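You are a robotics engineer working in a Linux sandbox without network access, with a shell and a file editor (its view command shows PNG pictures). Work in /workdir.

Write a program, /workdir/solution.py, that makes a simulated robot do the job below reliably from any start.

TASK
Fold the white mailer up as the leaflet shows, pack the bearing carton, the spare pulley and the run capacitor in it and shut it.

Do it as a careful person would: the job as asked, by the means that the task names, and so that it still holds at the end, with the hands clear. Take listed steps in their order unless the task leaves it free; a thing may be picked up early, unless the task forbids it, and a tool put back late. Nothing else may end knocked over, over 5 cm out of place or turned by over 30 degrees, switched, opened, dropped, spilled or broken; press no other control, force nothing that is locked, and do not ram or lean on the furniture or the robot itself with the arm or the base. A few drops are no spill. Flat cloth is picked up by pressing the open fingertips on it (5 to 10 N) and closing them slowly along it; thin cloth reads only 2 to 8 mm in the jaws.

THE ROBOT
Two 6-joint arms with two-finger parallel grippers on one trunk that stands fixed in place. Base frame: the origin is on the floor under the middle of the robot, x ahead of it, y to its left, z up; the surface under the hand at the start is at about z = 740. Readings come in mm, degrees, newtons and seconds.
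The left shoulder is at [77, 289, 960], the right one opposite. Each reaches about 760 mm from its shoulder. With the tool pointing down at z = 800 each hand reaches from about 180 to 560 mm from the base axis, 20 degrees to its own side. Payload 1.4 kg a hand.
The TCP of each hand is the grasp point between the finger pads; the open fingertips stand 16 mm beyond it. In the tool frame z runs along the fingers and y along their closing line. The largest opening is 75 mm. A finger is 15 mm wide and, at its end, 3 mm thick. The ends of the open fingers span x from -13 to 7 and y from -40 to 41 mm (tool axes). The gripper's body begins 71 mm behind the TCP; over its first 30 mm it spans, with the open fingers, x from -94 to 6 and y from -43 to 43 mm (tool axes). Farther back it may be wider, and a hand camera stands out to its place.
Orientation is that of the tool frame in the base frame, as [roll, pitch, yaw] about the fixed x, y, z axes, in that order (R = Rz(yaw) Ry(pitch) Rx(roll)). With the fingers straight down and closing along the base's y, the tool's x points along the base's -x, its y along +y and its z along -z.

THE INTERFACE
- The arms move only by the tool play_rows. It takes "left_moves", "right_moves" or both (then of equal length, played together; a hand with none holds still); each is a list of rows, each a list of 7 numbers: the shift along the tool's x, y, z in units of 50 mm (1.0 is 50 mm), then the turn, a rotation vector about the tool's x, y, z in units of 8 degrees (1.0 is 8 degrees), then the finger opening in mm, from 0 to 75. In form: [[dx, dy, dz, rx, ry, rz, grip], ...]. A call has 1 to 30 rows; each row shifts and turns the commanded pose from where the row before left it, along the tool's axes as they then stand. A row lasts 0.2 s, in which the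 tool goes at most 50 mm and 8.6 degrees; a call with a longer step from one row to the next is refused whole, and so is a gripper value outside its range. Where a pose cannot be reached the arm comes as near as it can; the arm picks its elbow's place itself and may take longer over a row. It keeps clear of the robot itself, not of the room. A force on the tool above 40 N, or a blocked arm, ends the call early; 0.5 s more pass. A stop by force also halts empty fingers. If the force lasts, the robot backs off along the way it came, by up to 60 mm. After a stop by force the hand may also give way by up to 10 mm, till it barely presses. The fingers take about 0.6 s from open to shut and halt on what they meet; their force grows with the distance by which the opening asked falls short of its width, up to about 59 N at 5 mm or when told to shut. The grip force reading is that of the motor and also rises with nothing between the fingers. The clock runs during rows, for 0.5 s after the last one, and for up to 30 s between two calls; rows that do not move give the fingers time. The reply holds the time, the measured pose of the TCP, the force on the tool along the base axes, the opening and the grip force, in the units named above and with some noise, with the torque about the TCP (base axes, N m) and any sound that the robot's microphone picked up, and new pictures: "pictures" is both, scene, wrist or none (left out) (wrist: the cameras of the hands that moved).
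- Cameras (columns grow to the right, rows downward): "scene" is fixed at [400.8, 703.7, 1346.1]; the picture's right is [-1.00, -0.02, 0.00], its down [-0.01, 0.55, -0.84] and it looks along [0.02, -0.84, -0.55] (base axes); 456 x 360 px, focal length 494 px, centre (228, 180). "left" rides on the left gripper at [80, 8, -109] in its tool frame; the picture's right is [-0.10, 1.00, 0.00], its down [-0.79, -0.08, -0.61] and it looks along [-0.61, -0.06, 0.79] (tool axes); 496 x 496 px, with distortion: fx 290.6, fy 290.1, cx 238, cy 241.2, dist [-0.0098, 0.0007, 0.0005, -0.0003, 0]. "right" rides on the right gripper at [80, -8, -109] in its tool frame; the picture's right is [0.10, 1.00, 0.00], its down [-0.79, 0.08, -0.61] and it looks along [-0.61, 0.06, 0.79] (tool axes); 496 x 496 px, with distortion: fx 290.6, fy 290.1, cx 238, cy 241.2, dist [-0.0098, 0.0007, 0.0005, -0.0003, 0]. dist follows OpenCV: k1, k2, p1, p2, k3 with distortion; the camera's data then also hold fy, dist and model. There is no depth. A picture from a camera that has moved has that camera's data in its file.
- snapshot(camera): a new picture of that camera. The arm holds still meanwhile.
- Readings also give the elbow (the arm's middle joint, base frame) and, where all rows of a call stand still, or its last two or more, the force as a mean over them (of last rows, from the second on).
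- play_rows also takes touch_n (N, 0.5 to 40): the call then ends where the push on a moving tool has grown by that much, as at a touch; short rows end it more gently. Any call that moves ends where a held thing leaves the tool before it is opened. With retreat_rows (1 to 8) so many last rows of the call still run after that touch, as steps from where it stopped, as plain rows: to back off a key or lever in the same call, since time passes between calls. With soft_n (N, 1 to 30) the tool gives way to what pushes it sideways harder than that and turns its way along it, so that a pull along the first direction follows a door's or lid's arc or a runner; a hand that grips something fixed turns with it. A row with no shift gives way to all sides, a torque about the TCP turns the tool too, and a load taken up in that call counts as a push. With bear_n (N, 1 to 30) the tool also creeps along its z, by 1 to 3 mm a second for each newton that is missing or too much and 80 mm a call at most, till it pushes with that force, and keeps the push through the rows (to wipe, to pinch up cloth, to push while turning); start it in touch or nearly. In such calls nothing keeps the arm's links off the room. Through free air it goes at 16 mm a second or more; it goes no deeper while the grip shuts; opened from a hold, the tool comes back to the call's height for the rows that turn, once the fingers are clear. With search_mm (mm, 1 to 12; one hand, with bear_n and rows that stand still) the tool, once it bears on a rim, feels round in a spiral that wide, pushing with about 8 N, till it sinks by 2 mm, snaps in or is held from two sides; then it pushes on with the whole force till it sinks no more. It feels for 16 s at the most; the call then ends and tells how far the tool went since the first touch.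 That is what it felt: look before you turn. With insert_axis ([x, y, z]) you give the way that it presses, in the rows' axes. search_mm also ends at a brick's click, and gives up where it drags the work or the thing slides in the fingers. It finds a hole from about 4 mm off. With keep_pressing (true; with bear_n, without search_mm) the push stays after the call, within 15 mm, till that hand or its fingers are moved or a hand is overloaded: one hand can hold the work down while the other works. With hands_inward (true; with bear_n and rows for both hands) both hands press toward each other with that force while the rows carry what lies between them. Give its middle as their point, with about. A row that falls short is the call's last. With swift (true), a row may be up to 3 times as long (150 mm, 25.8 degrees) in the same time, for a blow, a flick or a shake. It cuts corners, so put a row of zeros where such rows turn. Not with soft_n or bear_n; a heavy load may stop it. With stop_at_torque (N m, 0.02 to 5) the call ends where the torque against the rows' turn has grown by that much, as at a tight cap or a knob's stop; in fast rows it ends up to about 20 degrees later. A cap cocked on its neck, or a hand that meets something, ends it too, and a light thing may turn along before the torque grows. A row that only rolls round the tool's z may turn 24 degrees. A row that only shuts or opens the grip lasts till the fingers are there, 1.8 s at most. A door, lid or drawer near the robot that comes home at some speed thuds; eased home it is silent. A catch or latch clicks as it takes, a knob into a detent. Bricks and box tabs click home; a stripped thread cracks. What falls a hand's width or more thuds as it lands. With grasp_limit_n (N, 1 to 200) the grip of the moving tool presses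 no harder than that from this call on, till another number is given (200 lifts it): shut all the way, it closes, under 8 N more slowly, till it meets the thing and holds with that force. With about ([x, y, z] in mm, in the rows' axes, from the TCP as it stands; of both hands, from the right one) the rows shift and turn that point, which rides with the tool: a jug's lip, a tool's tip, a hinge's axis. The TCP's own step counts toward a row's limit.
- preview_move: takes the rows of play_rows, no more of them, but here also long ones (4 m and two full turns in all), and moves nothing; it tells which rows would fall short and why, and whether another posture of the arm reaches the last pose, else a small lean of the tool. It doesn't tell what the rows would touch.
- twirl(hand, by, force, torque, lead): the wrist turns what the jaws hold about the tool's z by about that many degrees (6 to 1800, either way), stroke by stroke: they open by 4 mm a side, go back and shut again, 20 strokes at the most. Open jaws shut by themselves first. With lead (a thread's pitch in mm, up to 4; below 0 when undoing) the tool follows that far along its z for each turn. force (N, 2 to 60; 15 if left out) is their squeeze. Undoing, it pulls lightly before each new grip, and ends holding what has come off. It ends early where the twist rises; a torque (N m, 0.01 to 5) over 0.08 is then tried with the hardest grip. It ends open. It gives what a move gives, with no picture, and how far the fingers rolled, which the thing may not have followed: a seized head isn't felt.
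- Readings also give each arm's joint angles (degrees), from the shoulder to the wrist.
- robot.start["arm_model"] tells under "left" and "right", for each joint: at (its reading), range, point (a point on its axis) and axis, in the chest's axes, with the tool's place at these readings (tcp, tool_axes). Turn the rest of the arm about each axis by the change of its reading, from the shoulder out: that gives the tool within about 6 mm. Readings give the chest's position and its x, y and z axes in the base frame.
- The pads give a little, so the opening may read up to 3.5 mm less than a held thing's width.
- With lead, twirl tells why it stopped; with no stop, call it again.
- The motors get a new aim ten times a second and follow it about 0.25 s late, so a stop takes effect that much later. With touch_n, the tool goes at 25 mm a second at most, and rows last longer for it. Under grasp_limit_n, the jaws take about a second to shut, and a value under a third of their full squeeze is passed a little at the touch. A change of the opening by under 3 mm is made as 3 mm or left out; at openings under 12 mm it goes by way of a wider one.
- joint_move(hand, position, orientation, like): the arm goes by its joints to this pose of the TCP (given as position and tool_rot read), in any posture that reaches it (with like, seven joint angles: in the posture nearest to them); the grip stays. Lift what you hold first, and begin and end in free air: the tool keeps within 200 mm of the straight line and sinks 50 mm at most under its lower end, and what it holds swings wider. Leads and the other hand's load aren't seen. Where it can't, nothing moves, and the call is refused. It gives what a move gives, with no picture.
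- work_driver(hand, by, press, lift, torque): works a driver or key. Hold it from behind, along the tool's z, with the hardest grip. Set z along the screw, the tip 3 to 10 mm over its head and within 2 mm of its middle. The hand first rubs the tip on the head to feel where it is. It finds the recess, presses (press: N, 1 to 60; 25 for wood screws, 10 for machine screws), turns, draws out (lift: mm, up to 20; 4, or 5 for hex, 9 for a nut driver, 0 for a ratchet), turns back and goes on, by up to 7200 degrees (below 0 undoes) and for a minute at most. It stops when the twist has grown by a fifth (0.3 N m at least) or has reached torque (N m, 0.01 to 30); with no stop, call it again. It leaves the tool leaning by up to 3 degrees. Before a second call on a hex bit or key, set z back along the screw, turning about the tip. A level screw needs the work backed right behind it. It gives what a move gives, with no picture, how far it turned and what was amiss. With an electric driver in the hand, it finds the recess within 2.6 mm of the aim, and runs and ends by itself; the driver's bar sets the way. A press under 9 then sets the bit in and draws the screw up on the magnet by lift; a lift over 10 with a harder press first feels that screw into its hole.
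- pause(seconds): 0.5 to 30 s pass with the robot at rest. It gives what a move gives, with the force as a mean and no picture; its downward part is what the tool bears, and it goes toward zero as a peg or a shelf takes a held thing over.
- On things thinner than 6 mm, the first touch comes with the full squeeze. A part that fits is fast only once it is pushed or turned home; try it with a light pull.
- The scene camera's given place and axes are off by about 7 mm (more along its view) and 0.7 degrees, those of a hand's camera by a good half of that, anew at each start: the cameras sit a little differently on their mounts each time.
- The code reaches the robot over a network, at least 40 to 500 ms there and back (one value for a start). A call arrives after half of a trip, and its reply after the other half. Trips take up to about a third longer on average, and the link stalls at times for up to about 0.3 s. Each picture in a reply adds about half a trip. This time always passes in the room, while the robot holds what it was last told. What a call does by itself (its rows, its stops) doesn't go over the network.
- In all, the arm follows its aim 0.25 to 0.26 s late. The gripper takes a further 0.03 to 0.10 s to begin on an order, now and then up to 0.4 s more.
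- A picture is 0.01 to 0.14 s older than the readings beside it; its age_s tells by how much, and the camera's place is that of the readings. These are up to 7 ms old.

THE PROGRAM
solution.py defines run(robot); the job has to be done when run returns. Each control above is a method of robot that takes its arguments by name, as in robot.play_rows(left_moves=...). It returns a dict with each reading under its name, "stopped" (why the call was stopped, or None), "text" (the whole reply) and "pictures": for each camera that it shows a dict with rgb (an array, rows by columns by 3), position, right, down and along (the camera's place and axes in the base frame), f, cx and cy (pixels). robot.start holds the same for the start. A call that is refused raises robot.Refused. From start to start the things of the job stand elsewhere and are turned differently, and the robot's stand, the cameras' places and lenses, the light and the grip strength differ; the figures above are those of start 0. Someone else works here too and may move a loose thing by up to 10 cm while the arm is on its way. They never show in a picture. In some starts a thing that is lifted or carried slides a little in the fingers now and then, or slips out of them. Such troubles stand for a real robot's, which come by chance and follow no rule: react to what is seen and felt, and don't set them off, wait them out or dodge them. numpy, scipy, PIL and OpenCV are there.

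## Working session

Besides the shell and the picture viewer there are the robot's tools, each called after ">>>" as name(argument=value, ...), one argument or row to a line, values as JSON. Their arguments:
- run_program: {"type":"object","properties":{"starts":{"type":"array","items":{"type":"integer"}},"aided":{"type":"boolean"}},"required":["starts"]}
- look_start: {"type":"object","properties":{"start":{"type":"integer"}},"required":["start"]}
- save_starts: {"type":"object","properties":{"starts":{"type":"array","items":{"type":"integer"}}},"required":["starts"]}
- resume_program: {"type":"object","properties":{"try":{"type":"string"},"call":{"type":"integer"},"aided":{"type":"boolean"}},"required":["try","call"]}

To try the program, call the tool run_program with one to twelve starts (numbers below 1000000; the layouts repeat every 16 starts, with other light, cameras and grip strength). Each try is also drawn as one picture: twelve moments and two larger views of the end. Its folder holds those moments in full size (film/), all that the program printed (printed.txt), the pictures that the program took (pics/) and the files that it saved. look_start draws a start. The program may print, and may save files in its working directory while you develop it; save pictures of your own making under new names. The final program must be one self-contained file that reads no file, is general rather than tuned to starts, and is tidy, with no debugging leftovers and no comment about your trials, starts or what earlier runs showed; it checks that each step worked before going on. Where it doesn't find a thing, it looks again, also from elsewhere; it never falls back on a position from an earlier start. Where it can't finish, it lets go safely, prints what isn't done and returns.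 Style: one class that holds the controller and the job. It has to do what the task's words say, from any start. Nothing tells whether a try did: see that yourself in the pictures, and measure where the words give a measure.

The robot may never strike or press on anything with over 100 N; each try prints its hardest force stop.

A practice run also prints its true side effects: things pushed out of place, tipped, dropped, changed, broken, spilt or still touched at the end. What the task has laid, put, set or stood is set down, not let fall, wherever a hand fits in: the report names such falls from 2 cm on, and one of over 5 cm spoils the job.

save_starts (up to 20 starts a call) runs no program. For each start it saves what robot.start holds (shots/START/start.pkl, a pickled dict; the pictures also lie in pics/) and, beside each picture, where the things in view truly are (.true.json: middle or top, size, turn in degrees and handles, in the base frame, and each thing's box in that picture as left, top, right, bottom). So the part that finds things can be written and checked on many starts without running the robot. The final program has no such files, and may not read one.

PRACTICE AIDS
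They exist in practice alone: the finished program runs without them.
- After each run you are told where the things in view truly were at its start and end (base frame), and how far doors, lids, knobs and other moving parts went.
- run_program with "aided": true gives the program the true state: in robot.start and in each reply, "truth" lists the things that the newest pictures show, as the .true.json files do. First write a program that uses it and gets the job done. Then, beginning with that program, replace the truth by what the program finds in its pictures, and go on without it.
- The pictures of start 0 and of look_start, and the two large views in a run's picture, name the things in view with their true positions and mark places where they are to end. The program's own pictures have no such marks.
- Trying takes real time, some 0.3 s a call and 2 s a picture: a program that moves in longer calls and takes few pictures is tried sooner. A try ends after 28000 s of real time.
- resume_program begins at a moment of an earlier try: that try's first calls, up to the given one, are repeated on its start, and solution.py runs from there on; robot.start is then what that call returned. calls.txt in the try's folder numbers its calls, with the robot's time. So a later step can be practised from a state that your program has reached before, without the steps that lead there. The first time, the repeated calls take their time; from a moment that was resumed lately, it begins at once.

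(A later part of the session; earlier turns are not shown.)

View /workdir/w/v.png

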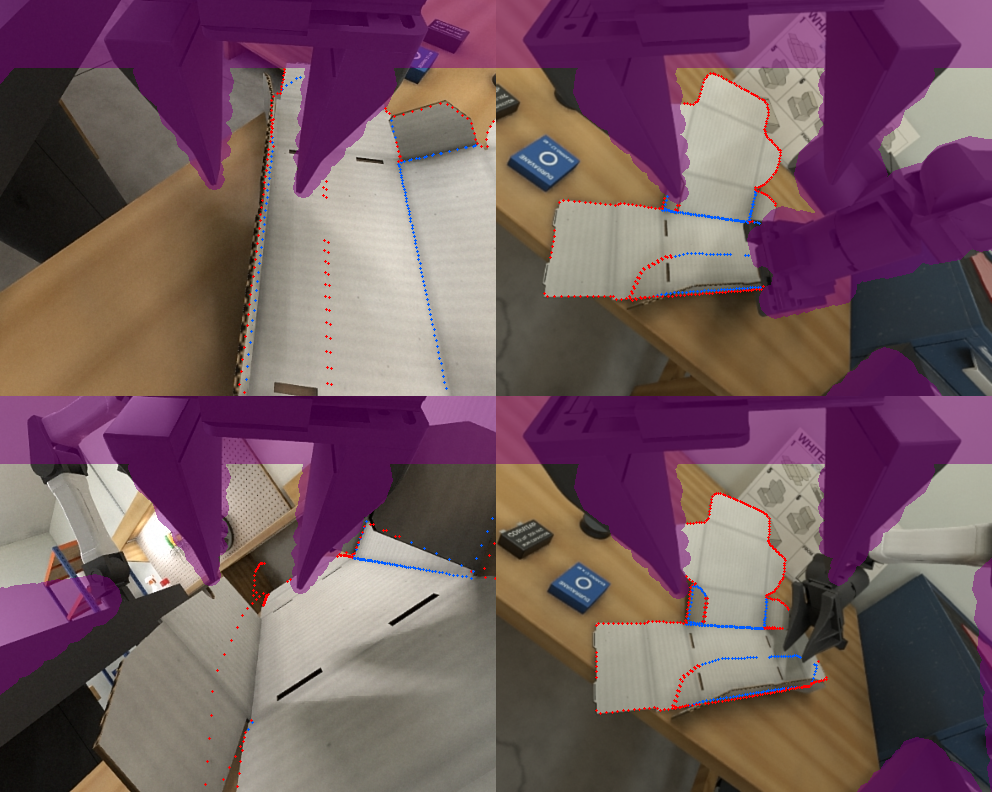

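```bash
cd /workdir; wc -l p/*.py; ls runs | tail -12
```

```text
   337 p/base.py
   260 p/ctl.py
   105 p/dev.py
   637 p/job.py
   188 p/look.py
   107 p/off.py
   458 p/sight.py
    19 p/x1.py
     4 p/x2.py
     8 p/x3.py
    28 p/x4.py
     3 p/xall.py
  2154 total
053_start13
053_start2
053_start6
053_start9
054_start0
054_start12
054_start13
054_start15
054_start2
054_start4
054_start7
054_start8
```

```bash
cd /workdir; cat p/job.py
```

```text
    # ------------------------------------------------------------ folding a flap that lies on the table

    def pinch_key(self, flap, flips, spot, pitch, r, z, roll, grip, press=0.0, share=0.0):
        """The jaws astride a crease: the inner fingertip r beyond it and z over the table, rolled inward.

        That finger presses the parent panel down; the outer one bears a share of the force.
        """
        panel = PANELS[flap]
        R, t = frame(self.shape, 'floor')
        (flip, side), out = flips, R @ panel.out
        crease = R @ (panel.hinge + side * spot * np.abs(cross(panel.out, UP))) + t - UP * CARD / 2
        tool = turn(cross(out, UP) * roll) @ axes(-UP, flip * out) @ turn(EY * pitch)
        tip = np.array([-3 - 7 * np.clip(pitch / 5, -1, 1), -flip * (grip / 2 + 3 * np.clip(roll / 10, 0, 1)), 16])
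        key = key_at(crease + out * r + UP * z, tool, grip, -UP * press, tip)
        return key._replace(at=tip * (1, 1 - 2 * share, 1))

    def pinching(self, hand, flap):
        def make(flip, spot, pitch):
            return [self.pinch_key(flap, flip, spot, pitch, *pose) for pose in (
                (-20, 75, 2, OPEN), (-10, 3, -2, OPEN, 20), (-15, 3, 48, 55, 20), (-55, 3, 2, OPEN, 20), (-55, 3, 48, 12, 20))]

        spots = (28, 35, 60) if flap == 'front' else (78, 85, 92)
        flips = [(flip, side) for flip in (1, -1) for side in (1, -1)[:1 + (flap == 'front')]]
        return Move(hand, make, [spots, (-25, 0, 25)], ('table', *PANELS), flips)

    def prise(self, hand, key, length, angle):
        """Pinch a low flap's edge against the anchored finger and roll the hand, which bends it up."""
        edge, height = length * cos(angle) + 1.5 * sin(angle), length * sin(angle)
        anchor, start, top = OPEN - edge - 4.5, np.interp(angle, (5, 15), (-2.3, 2)), 20 if angle < 3 else 48
        self.move(hand, [key(-anchor, height + 25, start, OPEN), key(-anchor, 4, start, OPEN),
                         key(-anchor, 3, start, OPEN, 20, 0.125 * (angle < 7))], hold=1)
        gap = self.squeeze(hand, 14)
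        if gap > edge - 8:
            anchor, rise = max(gap - edge, 0), height - gap * sin(start)
            gaps = np.arange(5, gap + 0.1, 0.5)

            def rolled(a):
                reach = np.hypot(gaps * cos(a) - rise * sin(a) - anchor, gaps * sin(a) + rise * cos(a))
                return key(-anchor, 3, a, gaps[np.abs(reach - length).argmin()], 20)

            self.move(hand, [rolled(a) for a in (*np.linspace(start, top, 7)[1:], top, *np.linspace(top, min(top, 25), 4))])
            start = 20
        self.let_go(hand, [key(-anchor, 3, start, OPEN, 20), key(-anchor, 6, start / 2, OPEN), key(-20, 75, 2, OPEN)])

    def close_over(self, hand, key, length, angle, goal):
        """With one finger anchored, draw a raised flap up and over with the other."""
        anchor, top = min(OPEN - length * cos(angle) - 1.5 * sin(angle) - 4, length + 3), 48
        goal = min(goal, 90 + top + np.degrees(np.arcsin(min(1, (anchor * cos(top) - 3) / length))) if anchor > 25 else 128)
        self.move(hand, [key(-anchor, length * sin(angle) + 20, 2, OPEN), key(-anchor, 4, 2, OPEN),
                         key(-anchor, 3, 2, OPEN, 20)], hold=1)
        keys = []
        for a in np.linspace(angle, goal, 14)[1:]:
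            roll = np.clip(a - max(angle, 45), 2, top)
            b = a - roll
            beyond = length * cos(b) + 1.5 * sin(b) if b < 90 else (1.5 + anchor * sin(roll) * cos(b)) / sin(b)
            keys.append(key(-anchor, 3, roll, min(OPEN, anchor * cos(roll) + beyond + 1.5 * sin(roll)), 20))
        self.move(hand, keys, hold=2, grasp_limit_n=20)
        self.move(hand, [key(-anchor, 3, top - 10, max(45, keys[-1].grip), 20), key(-anchor, 3, 10, OPEN, 20),
                         key(-anchor, 6, 2, OPEN), key(-anchor, 75, 2, OPEN), key(-20, 75, 2, OPEN)])

    def fold_lying(self, flap):
        """Bend a flap whose parent lies on the table farther up."""
        if flap != 'front':
            self.settle(EARS)
        elif self.easiest(lambda hand: self.pinching(hand, flap))[1] < 3:
            self.settle(FRONT)
        panel, move = PANELS[flap], self.easier(lambda hand: self.pinching(hand, flap))
        length = ((panel.outline - panel.hinge[:2]) @ panel.out[:2]).max()
        key, angle = partial(self.pinch_key, flap, *self.approach(move, flap)), max(self.shape[flap], 0)
        self.expect({flap: angle + 12 if angle < 27 else min(angle + 25, 82)}, 15)
        if angle < 27:
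            self.prise(move.hand, key, length, angle)
        else:
            self.close_over(move.hand, key, length, angle, 163)
        self.observe(move.hand, flap)

    # ------------------------------------------------------------ holding the card by its faces

    def grip_key(self, panel, point, come, flip, grip, change={}, force=ZERO):
        """The fingertips on both faces of a panel; `come` is the side that they come from, as an angle in the blank."""
        R, t = frame(self.shaped(change), panel)
        return key_at(R @ (*point, 0) + t, axes(-R @ (cos(come), sin(come), 0), flip * R[:, 2]), grip, force, TIP, change)

    def take(self, move, *needed, thickness=CARD):
        """Shut the jaws on a panel at a move's second waypoint; returns the waypoints from that one on."""
        first, *keys = move.make(*self.approach(move, *needed))
        self.expect({}, 0)
        self.move(move.hand, [keys[0]._replace(grip=first.grip, force=ZERO)], hold=1)
        if not max(0.8, thickness - 4) < self.squeeze(move.hand, 200) < thickness + 3:
            raise Stuck(f'the {move.hand} hand did not catch the card')
        return keys

    def leave(self, hand, opening=40):
        """Let a panel go and draw the hand back."""
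        key = self.key[hand]._replace(grip=opening, force=ZERO)
        self.let_go(hand, [self.key[hand]._replace(force=ZERO), key, key, backed(key, 55)], step=15)
        self.expect({}, 0)

    def overbending(self, hand):
        def make(flip, spot, slant, depth, ahead):
            keys = [self.grip_key('front', (spot, depth - 121.6), slant - 90, flip, 3, {'front': a}, -UP * push)
                    for a, push in np.linspace((self.shape['front'] + ahead, 1), (160, 3), 8)]
            aside = keys[0].R[:, 1] * flip * max(0, 63 * sin(ahead) - 27)
            astride = keys[0]._replace(p=keys[0].p - aside, grip=OPEN, force=ZERO, change={})
            return [backed(astride, 50), astride, *keys]

        return Move(hand, make, [(-60, 0, 60), (-50, 0, 50), (20, 30, 32), (0, 5, 42)], ('front',))

    def raise_front(self):
        """Prise the front wall up; once the fingers fit round it, overbend it so that it springs back upright."""
        _, room, move = self.easiest(self.overbending) if self.shape['front'] > 19 else (0, 0, None)
        if room < 2:
            if self.shape['front'] < 60:
                return self.fold_lying('front')
            self.settle(EARS)
            move = self.easiest(self.overbending)[2]
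        move = self.make_way(move)
        hand, (_, astride, *keys) = move.hand, move.make(*self.approach(move, 'front'))
        self.expect({'front': 75, 'left front ear': -5, 'right front ear': -5, **self.place()}, 15)
        self.move(hand, [astride], hold=1)
        self.move(hand, keys[:1], grasp_limit_n=200)
        if not 0.8 < self.squeeze(hand, 200) < 9:
            raise Stuck('the front wall was not caught')
        self.move(hand, keys[1:], hold=2)
        self.move(hand, [key for key in keys[::-1] if key.change['front'] > 78])
        self.leave(hand)
        self.observe(hand, 'front')

    def lifting(self, hand, goals):
        s, ear = SIDE[hand], f'{hand} back ear'

        def make(flip, slant, end, goal):
            keys = [self.grip_key(ear, (s * (120 - slant / 12), 82 + slant / 6), 90 - s * (90 - slant), flip, 3,
                                  {'back': a, ear: e}, -UP * push)
                    for a, e, push in np.linspace((self.shape['back'], self.shape[ear], 3), (goal, end, 4), 6)]
            return [backed(keys[0], 55)._replace(grip=48), *keys]

        return Move(hand, make, [(-20, 0.8 * self.shape['back'] + 10, 80), (65, 85, 90), goals], (ear,))

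    def tilt_back(self):
        """Turn the back wall up by one of its folded ears, so far that the lid's weight cannot tip the mailer over."""
        self.settle(EARS)
        move = self.easier(lambda hand: self.lifting(hand, (70 if self.shape['back'] < 20 else 88, 95, 95)))
        hand, keys = move.hand, self.take(move, *move.touch)
        self.move(hand, keys[1:], hold=2)
        self.move(hand, [key for key in keys[::-1] if key.change['back'] > 0.45 * keys[-1].change['back']])
        self.expect(self.key[hand].change, 12)
        self.leave(hand)
        self.observe(hand, 'back', *move.touch)

    def raise_back(self, hand):
        """Turn the tilted back wall upright by its ear, and keep holding it."""
        keys = self.take(self.make_way(self.lifting(hand, (90, 90, 90))), 'back', f'{hand} back ear')
        self.move(hand, keys[1:], hold=2)
        self.expect(keys[-1].change, 6)
        self.steady(hand)

    def holding_front(self, hand):
        s = SIDE[hand]

        def make(flip, spot, slant):
            first, held = (self.grip_key('front', (s * spot, -97), s * slant - 90, flip, *rest)
                           for rest in ((48,), (3, {'front': 86}, -UP * 8)))
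            return [backed(first, 55), first, held]

        return Move(hand, make, [(20, 55, 65), (-10, 25, 50)], ('front',))

    def place(self):
        return {name: self.shape[name] for name in PLACE}

    def steady(self, hand, tilt=0.0, press=8.0):
        """With the hand that holds the mailer, press it down, level or tilted."""
        key, (R0, t0), (R1, t1) = self.key[hand], frame(self.shape, 'floor'), frame(self.shaped({'tilt': tilt}), 'floor')
        self.move(hand, [key._replace(p=R1 @ R0.T @ (key.p - t0) + t1, R=R1 @ R0.T @ key.R, force=-UP * press)], hold=1)
        self.shape['tilt'] = tilt

    def sliding(self, hand, place):
        def make(flip, spot, slant):
            keys = [self.grip_key('front', (spot, -97), slant - 90, flip, 3, dict(zip(PLACE, p), front=self.shape['front'] + 2))
                    for p in np.linspace([*self.place().values()], place, 5)]
            return [backed(keys[0], 55)._replace(grip=48), *keys]

        return Move(hand, make, [(-60, 0, 60), (-45, 0, 45)], ('front',))

    def slide(self, place):
        """Slide the mailer to another place by its front wall or, while that is down, with a fingertip on its floor."""
        if self.shape['front'] < 60:
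            hand = self.draw_along('floor', np.r_[place[:2], TABLE])
        else:
            move = self.easier(lambda hand: self.sliding(hand, place))
            hand = move.hand
            self.move(hand, self.take(move, 'front')[1:], step=10, hold=2)
            self.leave(hand)
        self.expect(dict(zip(PLACE, place)), 12)
        self.observe(hand)

    def way_gaps(self, stage, places, points):
        """Gaps (places by points) that the mailer leaves on its way to each place, and there the fingers beside it."""
        cells = grid(UP * (TABLE + 8), np.eye(3), 400, 5)
        card = panel_gaps(self.shaped(dict.fromkeys(PLACE, 0.0)), cells.reshape(-1, 3)).min(0).reshape(cells.shape[:2])
        busy = np.minimum(card, np.hypot(np.abs(cells[..., 0]) - stage.spot[0], cells[..., 1] - stage.spot[1]) - 25)
        gaps = []
        for t in np.linspace(1, 0.125, 8):
            x, y, yaw = (t * places + (1 - t) * np.array([*self.place().values()])).T[..., None]
            local = (points @ (1, 1j, 0) - x - 1j * y) * np.exp(-1j * np.radians(yaw))
            gaps.append(look_up(card if t < 1 else busy, np.stack([local.real, local.imag], -1) / 5 + 80, 999) + 8 * (t < 1))
        return np.min(gaps, 0)

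    def work_place(self, stage):
        """The best place for a stage of the work, which may be the present one, and the parts that are in the way."""
        room, here = self.room, np.array([*self.place().values()])
        places = np.vstack([here, np.mgrid[300:450:8, -330:300:15, -168:-40:4].reshape(3, -1).T])
        if self.shape['front'] < 60:
            places[:, 2] = here[2]
        misses = np.array([places, places * (1, -1, -1) - (0, 0, 180)]) - stage.place
        misses[..., [0, 2]] -= misses[..., [2, 1]] * stage.skew
        cost = np.sum((misses / stage.slack) ** 2, 2).min(0)
        cost[1:] += 2.5 + np.linalg.norm((places[1:] - here) * (1, 1, 3), axis=1) / 250

        def in_room(points):
            spots = places[:, :2] @ (1, 1j) + np.exp(1j * np.radians(places[:, 2])) * (np.array(points) @ (1, 1j))[:, None]
            spots = (spots - room.origin @ (1, 1j, 0)) / (room.R[:, 0] @ (1, 1j, 0))
            return spots.real, spots.imag

        Rs, ts = frames(self.shaped(dict.fromkeys(PLACE, 0.0)))
        corners = np.vstack([panel.outline @ R[:, :2].T + t for R, t, panel in zip(Rs, ts, PANELS.values())])
        corners = corners[cv2.convexHull(corners[:, :2].astype('f4'), returnPoints=False).ravel()]
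        x, y = in_room(corners[:, :2])
        y = y - 0.2 * (corners[:, 2:] - TABLE)
        x[:, 0] = y[:, 0] = 0
        wrist = in_room([(stage.wrist, 0)])
        beyond = [x - room.right, np.minimum(y - room.back - 2, np.maximum(x - room.board + 20, y - room.back - 150)),
                  room.front - in_room(PANELS['floor'].outline)[1], (wrist[0] + 45 - room.right) / 2, (wrist[1] + 35 - room.back) / 2]
        cost += sum(np.maximum(distance.max(0) / 4, 0) ** 2 for distance in beyond)
        parts = [part for part in PARTS if part in self.blocks]
        hit = self.way_gaps(stage, places, np.reshape([self.blocks[part][0] for part in parts], (-1, 3))) < 40
        hit |= np.array([stage is EARS and reach(self.blocks[part][0]) > 705 for part in parts], bool)
        best = (cost + 3 * hit.sum(1)).argmin()
        return places[best] if best else here, [part for part, in_way in zip(parts, hit[best]) if in_way]

    def settle(self, stage):
        """See to it that the mailer lies where the hands can do a stage of the work, with no part in their way."""
        for _ in range(7):
            self.search()
            place, parts = self.work_place(stage)
            spots = {part: self.free_spots(part, stage, place) for part in parts}
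            movable = [part for part in parts if len(spots[part])]
            if movable:
                part = min(movable, key=lambda part: reach(self.blocks[part][0]))
                self.drag(part, spots[part][0])
            elif np.allclose(place, [*self.place().values()]):
                return
            else:
                self.slide(place)

    # ------------------------------------------------------------ ears, wings and side walls

    def sweeping(self, hand, flap):
        panel, wing = PANELS[flap], 'wing' in flap
        heights, leans, reach = ((178, 192, 205), (20, 55, 90), 175) if wing else ((-100, -92, -85), (-20, 10, 70), 150)
< truncated lines 262-358 >
....p + outward * 55, force=ZERO)], step=15)
        raise Stuck(f'the tabs of the {hand} wall do not catch')

    def holding_side(self, hand):
        def make(flip, spot, pitch):
            floor, centre = frame(self.shape, 'floor')
            key = key_at(floor @ (SIDE[hand] * 90, spot, 32) + centre,
                         axes(floor @ (0, sin(pitch), -cos(pitch)), flip * floor[:, 0]), 9, -UP * 8)
            return [backed(key, 55)._replace(grip=48), key]

        return Move(hand, make, [(-25, -5, 15), (0, 25, 55)], [f'{hand} {part}' for part in SIDE_PARTS])

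    def first_side(self):
        """Fold the front ears in, raise the back wall and roll one side wall over the ears."""
        self.settle(WALLS)
        for side in HANDS:
            self.repeat(f'fold the {side} front ear', lambda: self.shape[f'{side} front ear'] > 72,
                        lambda: self.fold_round(side, f'{side} front ear'), 3)
        holder = 'right' if self.shape['y'] < 0 else 'left'
        self.raise_back(holder)
        self.roll_side(OTHER[holder])

    def second_side(self):
        """Hold the mailer by its finished side wall and roll the other one."""
        holder = self.latched[0]
        if not self.squeezing[OTHER[holder]]:
            self.settle(WALLS)
            self.watch(OTHER[holder])
        self.take(self.holding_side(holder), thickness=3 * CARD + 1)
        self.steady(holder)
        if self.squeezing[OTHER[holder]]:
            self.leave(OTHER[holder])
        self.watch(OTHER[holder])
        self.roll_side(OTHER[holder])
        self.leave(holder)
        self.expect({'lid': self.shape['lid']}, 6)
        self.observe(OTHER[holder])

    # ------------------------------------------------------------ packing

    def part_key(self, centre, across, pitch, grip):
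        """The jaws on both sides of a part that stands at a point, their tips just over what it stands on."""
        tool = axes(-UP, across) @ turn(-EY * pitch)
        corner = centre + cross(UP, across) * (14 - pitch / 3) + UP * (3.5 + 20 * max(0, -sin(pitch)))
        return key_at(corner, tool, grip, at=TIP + 10 * EX)

    def carrying(self, hand, part):
        half, slot = PARTS[part].half, PARTS[part].slot

        def make(flip, pitch, back):
            centre, R, _ = self.lying(part)
            pick = self.part_key(centre - UP * half[2], R @ turn(UP * flip[0]) @ EX, pitch, OPEN)._replace(touch=(part, 'table'))
            floor, middle = frame(self.shape, 'floor')
            put = self.part_key(floor @ (*slot, CARD / 2) + middle, flip[1] * floor[:, 0], pitch + back, 2 * half[0] + 6)
            put = put._replace(touch=('floor', *PARTS), force=-UP * 2)
            return [backed(pick, 40, 45), pick, backed(pick, 0, 90), backed(put, 0, 85), backed(put, 0, 40), put]

        return Move(hand, make, [(-10, 15, 45), (-12, 0, 12)], flips=[(a, s) for a in PARTS[part].turns for s in (1, -1)])

    def carry(self, move, part):
        """Take a part and set it down in the mailer."""
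        hand, width = move.hand, 2 * PARTS[part].half[0]
        hover, pick, lifted, over, _, put = move.make(*self.approach(move))
        self.expect({}, 0)
        self.move(hand, [backed(pick, 10, 25), pick], step=12, hold=1)
        if abs(self.squeeze(hand, 30) - width + 1.5) > 4.5:
            self.let_go(hand, [pick, pick, hover], step=15)
            raise Stuck(f'the {part} was not caught')
        self.move(hand, [lifted._replace(grip=width)], step=15)
        del self.blocks[part]
        try:
            self.travel(hand, over._replace(grip=width))
        except Stuck:
            self.move(hand, [lifted, pick._replace(grip=width)])
            self.let_go(hand, [pick, pick, hover], step=15)
            raise
        if self.gap(hand) > width - 8:
            self.move(hand, [put], hold=2)
        held = self.gap(hand) > width - 8
        self.let_go(hand, [put._replace(force=ZERO)] * 3 + [over] if held else [over], step=12)
        if held:
            self.packed.append(part)
        self.observe(hand)

    def dragging(self, hand, thing, goal):
        def make(flip, roll, far, near):
            top = self.on(thing, (0, 10, CARD / 2)) if thing in PANELS else self.lying(thing)[0] + UP * PARTS[thing].half[2]
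            shift, keys = (goal - (self.on(thing, ZERO) if thing in PANELS else top)) * (1, 1, 0), []
            for t in np.linspace(0, 1, 4):
                ahead = unit((top + shift * t - SHOULDER[hand]) * (1, 1, 0))
                lean = far + (near - far) * t
                tool = axes(ahead * sin(lean) - UP * cos(lean), cross(UP, ahead)) @ turn(UP * roll)
                corner = TIP - EX * 10 * np.clip(tool[2, 0] * 4, -1, 1)
                keys.append(key_at(top + shift * t + unit(shift) * 8 + UP, tool, 0, -UP * 5 + unit(shift) * 2 * (t > 0), corner))
            return [backed(keys[0], 20, 40)._replace(grip=30), *keys, backed(keys[-1], 20, 40)._replace(grip=30)]

        return Move(hand, make, [(-110, 0, 110), (0, 25, 70), (0, 25, 50)], (thing, 'table'), (1,))

    def draw_along(self, thing, goal):
        """Draw a part or a panel along the table with the fingertips pressed on its top; returns the hand that did."""
        move = self.easier(lambda hand: self.dragging(hand, thing, goal))
        hand, keys = move.hand, move.make(*self.approach(move))
        self.expect({}, 0)
        self.move(hand, [backed(keys[1], 0, 8), keys[1]], hold=1)
        start = self.here(hand).p - keys[1].p
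        self.move(hand, keys[2:-1], hold=1)
        lag = (keys[-2].p + start - self.here(hand).p) * (1, 1, 0)
        if 6 < np.linalg.norm(lag) < 45:
            self.move(hand, [keys[-2]._replace(p=keys[-2].p + lag)], hold=1)
        self.move(hand, [backed(keys[-2]), keys[-1]], step=15)
        return hand

    def drag(self, part, goal):
        hand = self.draw_along(part, goal)
        self.blocks[part] = goal, *self.blocks[part][1:]
        self.observe(hand)

    def lying(self, part):
        if part not in self.blocks:
            raise Stuck(f'the {part} is not where it was')
        return self.blocks[part]

    def free_spots(self, part, stage, place):
        """Spots to which a part can be dragged straight, out of the mailer's way to a place; the handiest first."""
        room, start = self.room, self.lying(part)[0]
        spots = grid(start, room.R, 360, 15).reshape(-1, 3)
        x, y, _ = ((spots - room.origin) @ room.R).T
        spots = spots[(x > room.left + 45) & (x < room.right - 45) & (y > room.front + 42) & (y < room.back - 45)]
        others = np.array([self.blocks[name][0] for name in PARTS if name in self.blocks and name != part] + [ZERO])

        def gaps(points):
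            return np.minimum(cdist(points, others).min(1) - 32, panel_gaps(self.shape, points).min(0))

        free = (gaps(spots) > 55) & (self.way_gaps(stage, place[None], spots)[0] > 58) & (np.linalg.norm(spots - start, axis=1) > 25)
        for t in np.linspace(0.1, 0.9, 9):
            free &= gaps(start + (spots - start) * t) > min(36, gaps(start[None])[0])
        return sorted(spots[free], key=lambda spot: 3 * max(reach(spot), 500) + np.linalg.norm(spot - start))

    def pack(self):
        """Put the nearest part in the mailer, or first draw it to where a hand can take it."""
        def build(hand):
            return self.carrying(hand, part)

        self.settle(LID)
        part = min(sorted(set(PARTS) - set(self.packed)), key=lambda name: reach(self.blocks[name][0]) if name in self.blocks else np.inf)
        (floor, middle), block = frame(self.shape, 'floor'), self.lying(part)
        if (np.abs((block[0] - middle) @ floor)[:2] < (75, 48)).all():
            self.packed.append(part)
            del self.blocks[part]
            return
        _, room, move = self.easiest(build)
        if room > 2:
            return self.carry(self.make_way(move), part)
        spots, tried = self.free_spots(part, LID, np.array([*self.place().values()])), []
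        while spots and len(tried) < 5 and (not tried or min(tried)[0][1] < 3):
            self.blocks[part] = spots[0], *block[1:]
            tried.append((self.easiest(build)[:2], tuple(spots[0])))
            spots = [spot for spot in spots if np.linalg.norm(spot - spots[0]) > 50]
        self.blocks[part] = block
        if not tried:
            raise Stuck(f'there is no free place for the {part}')
        self.drag(part, np.array(min(tried)[1]))

    # ------------------------------------------------------------ the lid

    def holding_lid(self, hand, bend):
        """Taking the upright lid by its tuck flap, and bending that forward by an angle."""
        s = SIDE[hand]

        def make(flip, spot, slant, back):
            now = self.shape['lid'], self.shape['tuck']
            keys = [self.grip_key('tuck', (s * spot, 268), 90 - s * slant, flip, 3, {'lid': a, 'tuck': b})
                    for a, b in (np.linspace(now, (back, bend), 6) if bend else [now, (0, 0)])]
            return [backed(keys[0], 55)._replace(grip=48), *keys]

        return Move(hand, make, [(-20, 25, 50), (-30, 20, 90), (0, 3, 10)], ('tuck',))

    def fork_key(self, flip, spot, nod, lid, tuck, far, push, pinch=False):
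        """The front finger on the tuck flap, so far from its crease; the rear finger behind the lid, or pinching it."""
        floor, change = frame(self.shape, 'floor')[0], {'lid': lid, 'tuck': tuck}
        on_tuck = self.on('tuck', (spot, 237 + far, -1.5), change)
        line = (self.on('lid', (spot, 201, -1.5), change) - on_tuck) @ floor
        lean, grip = (np.degrees(np.arctan2(line[2], line[1])), np.linalg.norm(line)) if pinch else (0, OPEN)
        tool = axes(floor @ (sin(nod), sin(lean) * cos(nod), -cos(lean) * cos(nod)), floor @ (0, cos(lean), sin(lean)) * flip)
        force = -UP if pinch else frame(self.shaped(change), 'tuck')[0][:, 2]
        return key_at(on_tuck, tool, grip, force * push, TIP - (8 * np.clip(nod / 10, -1, 1) * flip, flip * grip / 2, 0), change)

    def tucking(self, hand, shut):
        """Pushing the tuck flap down with a fingertip; to shut, also pinching it to the lid, steering it in and pressing."""
        def make(flip, spot, nod):
            lid, tuck = self.shape['lid'], self.shape['tuck']
            give_way = np.clip(72 - tuck, 8, 25)
            keys = [self.fork_key(flip, spot, nod, lid + give_way * a, tuck + (110 - tuck) * b, 35 if shut else far, push)
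                    for a, b, far, push in ((0, 0, 49, 0.5), (0.5, 0.25, 50, 1.5), (0.85, 0.5, 49, 2.5), (1, 0.75, 46, 3), (1, 1, 43, 3))]
            if not shut:
                return [backed(keys[0], 0, 30), *keys, *keys[-2:0:-1], backed(keys[0], 0, 30)]
            tool, at = keys[0].R, keys[0].at * (1, -1, 1)
            keys += [self.fork_key(flip, spot, nod, a, b, 35, 3, True)
                     for a, b in ((max(lid + give_way + 4, 26), 113), (46, 115), (59, 116), (70, 112))]
            keys += [key_at(self.on('lid', (spot, 203, -1.5), {'lid': a}), tool, OPEN, -UP * push, at, {'lid': a, 'tuck': 180 - a})
                     for a, push in ((73, 3), (90, 5), (90, 12))]
            return [backed(keys[0], 0, 30), *keys, backed(keys[-1], 0, 80)]

        return Move(hand, make, [(-35, 0, 35), (-45, 0, 45)], ('tuck', 'lid'))

    def shut_lid(self):
        """Fold the wings in, bend the tuck flap, and bring the lid down with the flap inside the front wall."""
        self.settle(LID)
        for side in HANDS[::-1]:
            self.repeat(f'fold the {side} wing', lambda: self.shape[f'{side} wing'] > 86,
                        lambda: self.fold_round(side, f'{side} wing'), 3)
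        if self.shape['tuck'] < 30:
            move = self.easier(lambda hand: self.holding_lid(hand, 90))
            keys = self.take(move, 'lid', 'tuck')
            self.move(move.hand, keys[1:], hold=2)
            self.move(move.hand, [key for key in keys[::-1] if key.change['tuck'] >= 35])
            self.expect(self.key[move.hand].change, 12)
            self.leave(move.hand)
        else:
            shut = self.shape['tuck'] > 53
            move = self.easier(lambda hand: self.tucking(hand, shut))
            keys = move.make(*self.approach(move, 'lid', 'tuck'))
            self.expect({'lid': 80, 'tuck': 90} if shut else {'lid': self.shape['lid'] + 3, 'tuck': self.shape['tuck'] + 10}, 30 if shut else 12)
            for key in keys[1:]:
                self.move(move.hand, [key], hold=1, grasp_limit_n=200)
        self.observe(move.hand, 'lid', *['tuck'] * (not self.shape['lid'] > 70))

    # ------------------------------------------------------------ the job

    def hands_off(self):
        """Let go of whatever is held and draw both hands back from the card."""
        self.shape['tilt'] = 0.0
        for hand in HANDS:
            if self.squeezing[hand] or self.clearance(hand, self.key[hand], NOTHING) < 5:
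                self.leave(hand, max(40, min(OPEN, self.gap(hand) + 10)))

    def repeat(self, what, done, step, tries):
        """Do a step until it is seen to be done."""
        why = 'it does not stay'
        for _ in range(tries):
            if done():
                return
            try:
                step()
            except Stuck as trouble:
                why = trouble
                self.trouble(what, trouble)
                self.hands_off()
                self.expect(self.place(), 15)
                self.observe(min(HANDS, key=lambda hand: np.linalg.norm(self.key[hand].p - self.middle())))
        if not done():
            raise Stuck(f'could not {what}: {why}')

    def trouble(self, what, trouble):
        print(f'Trying again to {what}: {trouble}.')

    def work(self):
        self.repeat('raise the front wall', lambda: self.shape['front'] > 82.5, self.raise_front, 22)
        for side in HANDS:
            self.repeat(f'fold the {side} back ear', lambda: self.shape[f'{side} back ear'] > 79,
                        lambda: self.fold_lying(f'{side} back ear'), 20)
        self.repeat('tilt the back wall up', lambda: self.shape['back'] > 34, self.tilt_back, 4)
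        self.repeat('make the first side wall', lambda: len(self.latched) > 0, self.first_side, 3)
        self.repeat('make the second side wall', lambda: len(self.latched) > 1, self.second_side, 3)
        self.repeat('pack the parts', lambda: len(self.packed) == len(PARTS), self.pack, 15)
        self.repeat('shut the lid', lambda: self.shape['lid'] > 85, self.shut_lid, 9)

    def run(self):
        try:
            self.survey()
            self.work()
            print('The mailer is folded, packed and shut.')
        except Stuck as trouble:
            print(f'Not done: {trouble}.  Packed so far: {", ".join(self.packed) or "nothing"}; the mailer is not shut.')
        try:
            self.hands_off()
            for hand in HANDS:
                self.watch(hand)
        except Stuck as trouble:
            print(f'The hands are not quite clear: {trouble}.')
```

```bash
cd /workdir; sed -n 255,362p p/job.py
```

```text
                self.slide(place)

    # ------------------------------------------------------------ ears, wings and side walls

    def sweeping(self, hand, flap):
        panel, wing = PANELS[flap], 'wing' in flap
        heights, leans, reach = ((178, 192, 205), (20, 55, 90), 175) if wing else ((-100, -92, -85), (-20, 10, 70), 150)

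        def make(flip, height, lean, nod):
            R, t = frame(self.shape, panel.parent)
            out, inward, up = R @ panel.out, R[:, 2], R[:, 1] * np.sign(height)
            hinge = R @ (panel.hinge + EY * height) + t
            tool = axes(inward * sin(nod) - (up * cos(lean) + out * sin(lean)) * cos(nod), flip * inward)

            def key(angle, radius, grip, push):
                force = (inward * cos(angle) - out * sin(angle)) * push
                return key_at(hinge + (out * cos(angle) + inward * sin(angle)) * radius, tool, grip, force,
                              TIP + EY * flip * grip / 2, {flap: max(self.shape[flap], angle + 10)})

            start = min(self.shape[flap], 70) - 42
            keys = [key(a, 40, OPEN, np.clip(a / 80, 0, 1.3)) for a in np.linspace(start, 118, 7)]
            shut, wide = key(reach, 36, 36 * sin(reach) + 6, 0)._replace(touch=(panel.parent,)), key(125, 42, OPEN, 0)
            return [backed(keys[0], 50), *keys, shut, wide, backed(wide, 60)._replace(change={flap: 95})]

        return Move(hand, make, [heights, leans, (-25, 0, 25)], (flap,))

    def fold_round(self, hand, flap):
        """While the other hand holds its parent, sweep a standing flap round with one finger and squeeze it flat."""
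        holder = OTHER[hand]
        keys = self.take(self.make_way(self.holding_lid(holder, 0) if 'wing' in flap else self.holding_front(holder)))
        self.move(holder, keys[1:], hold=1)
        self.expect(keys[-1].change, 4)
        self.observe(hand)
        move = self.sweeping(hand, flap)
        first, *keys, wide, last = move.make(*self.choose(move))
        self.travel(hand, first)
        self.expect({flap: 85}, 30)
        self.move(hand, keys, hold=3, grasp_limit_n=200)
        self.move(hand, [wide, last])
        self.leave(holder)
        self.watch(hand)
        self.observe(holder, flap)

    def rolling(self, hand):
        s, (outer, top, inner, *ears) = SIDE[hand], (f'{hand} {part}' for part in SIDE_PARTS)

        def bent(wall, bend):
            return {outer: wall, top: bend / 2, inner: bend / 2, **dict.fromkeys(ears, 90)}

        def make(flip, spot, low_lean, low_pitch, pitch):
            floor, centre = frame(self.shape, 'floor')

            def key(point, lean, nod, grip, change, force=ZERO):
                tool = axes(floor @ (-s * sin(lean) * cos(nod), sin(nod), -cos(lean) * cos(nod)),
                            floor @ (flip * s * cos(lean), 0, -flip * sin(lean)))
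                return key_at(point, tool, grip, force, TIP - EY * flip * (grip / 2 + 1.5), change)

            keys = [key(floor @ (s * x, spot, z) + centre, low_lean, low_pitch, 0, {'tilt': s * 8})
                    for x, z in ((255, 25), (238, 8), (204, 8))]
            for wall, bend, push in ((25, 10, 0.5), (50, 20, 1), (85, 20, 2)):
                R, t = frame(self.shaped(bent(wall, bend)), inner)
                keys.append(key(R @ (s * 203, spot, -3) + t, low_lean, low_pitch, 0, bent(wall, bend), R[:, 2] * push))
            for x, z, low, bend, push in ((66, 88, 38, 35, 3), (52, 72, 34, 80, 3), (64, 62, 34, 95, 6), (52, 52, 32, 110, 4),
                                          (62, 36, 30, 140, 4), (71, 25, 25, 160, 3)):
                lean = np.degrees(np.arctan2(z - low, 95 - x))
                keys.append(key(floor @ (s * x, spot, z) + centre, lean, pitch + (low_pitch - pitch) * lean / 60,
                                np.hypot(z - low, 95 - x) - 1.5, bent(90, bend), -UP * push - floor[:, 0] * s * 2 * (lean > 0)))
            return keys + [key(floor @ (s * x, spot, z) + centre, 0, pitch, grip, bent(90, 180), -UP * push)
                           for x, z, grip, push in ((83.5, 25, 10, 2), (83.5, 25, 10, 10), (72, 25, 34, 0), (60, 90, 60, 0))]

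        return Move(hand, make, [(-20, 0, 20), (40, 52, 65), (-10, 20, 50), (0, 28, 50)], (outer, top, inner, 'table', *ears))

    def roll_side(self, hand):
        """While the other hand holds the mailer, get a finger under a side flap, push it up and over the ears,
        and squeeze its tabs home."""
        s, holder, move = SIDE[hand], OTHER[hand], self.rolling(hand)
        self.observe(hand)
        *keys, shut, pressed, wide, above = move.make(*self.choose(move))
        self.travel(hand, keys[0])
        self.expect(dict.fromkeys([f'{hand} {part}' for part in SIDE_PARTS[:3]], 50), 30)
        self.steady(holder, s * 8, 3)
        self.move(hand, keys[1:3])
        self.steady(holder)
        self.move(hand, keys[3:6], grasp_limit_n=200)
        clicks, outward = self.clicks, frame(self.shape, 'floor')[0][:, 0] * s
        for _ in range(2):
            for key in keys[6:]:
                self.move(hand, [key], hold=1, grasp_limit_n=200)
            for _ in range(3):
                self.move(hand, [shut])
                self.squeeze(hand, 200)
                self.squeeze(hand, 1)
                self.move(hand, [pressed], hold=4)
                if self.clicks >= clicks + 2:
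                    break
                self.let_go(hand, [shut._replace(grip=18)], hold=1)
            self.let_go(hand, [wide, above], step=15)
            if self.clicks > clicks:
                self.latched.append(hand)
                self.shape.update(shut.change, front=88, back=89)
                self.doubt.update(dict.fromkeys(shut.change, 2))
                return
            self.move(hand, [above._replace(p=above.p + outward * 50 + UP * 25),
                             keys[6]._replace(p=keys[6].p + outward * 55, force=ZERO)], step=15)
        raise Stuck(f'the tabs of the {hand} wall do not catch')

    def holding_side(self, hand):
        def make(flip, spot, pitch):
```

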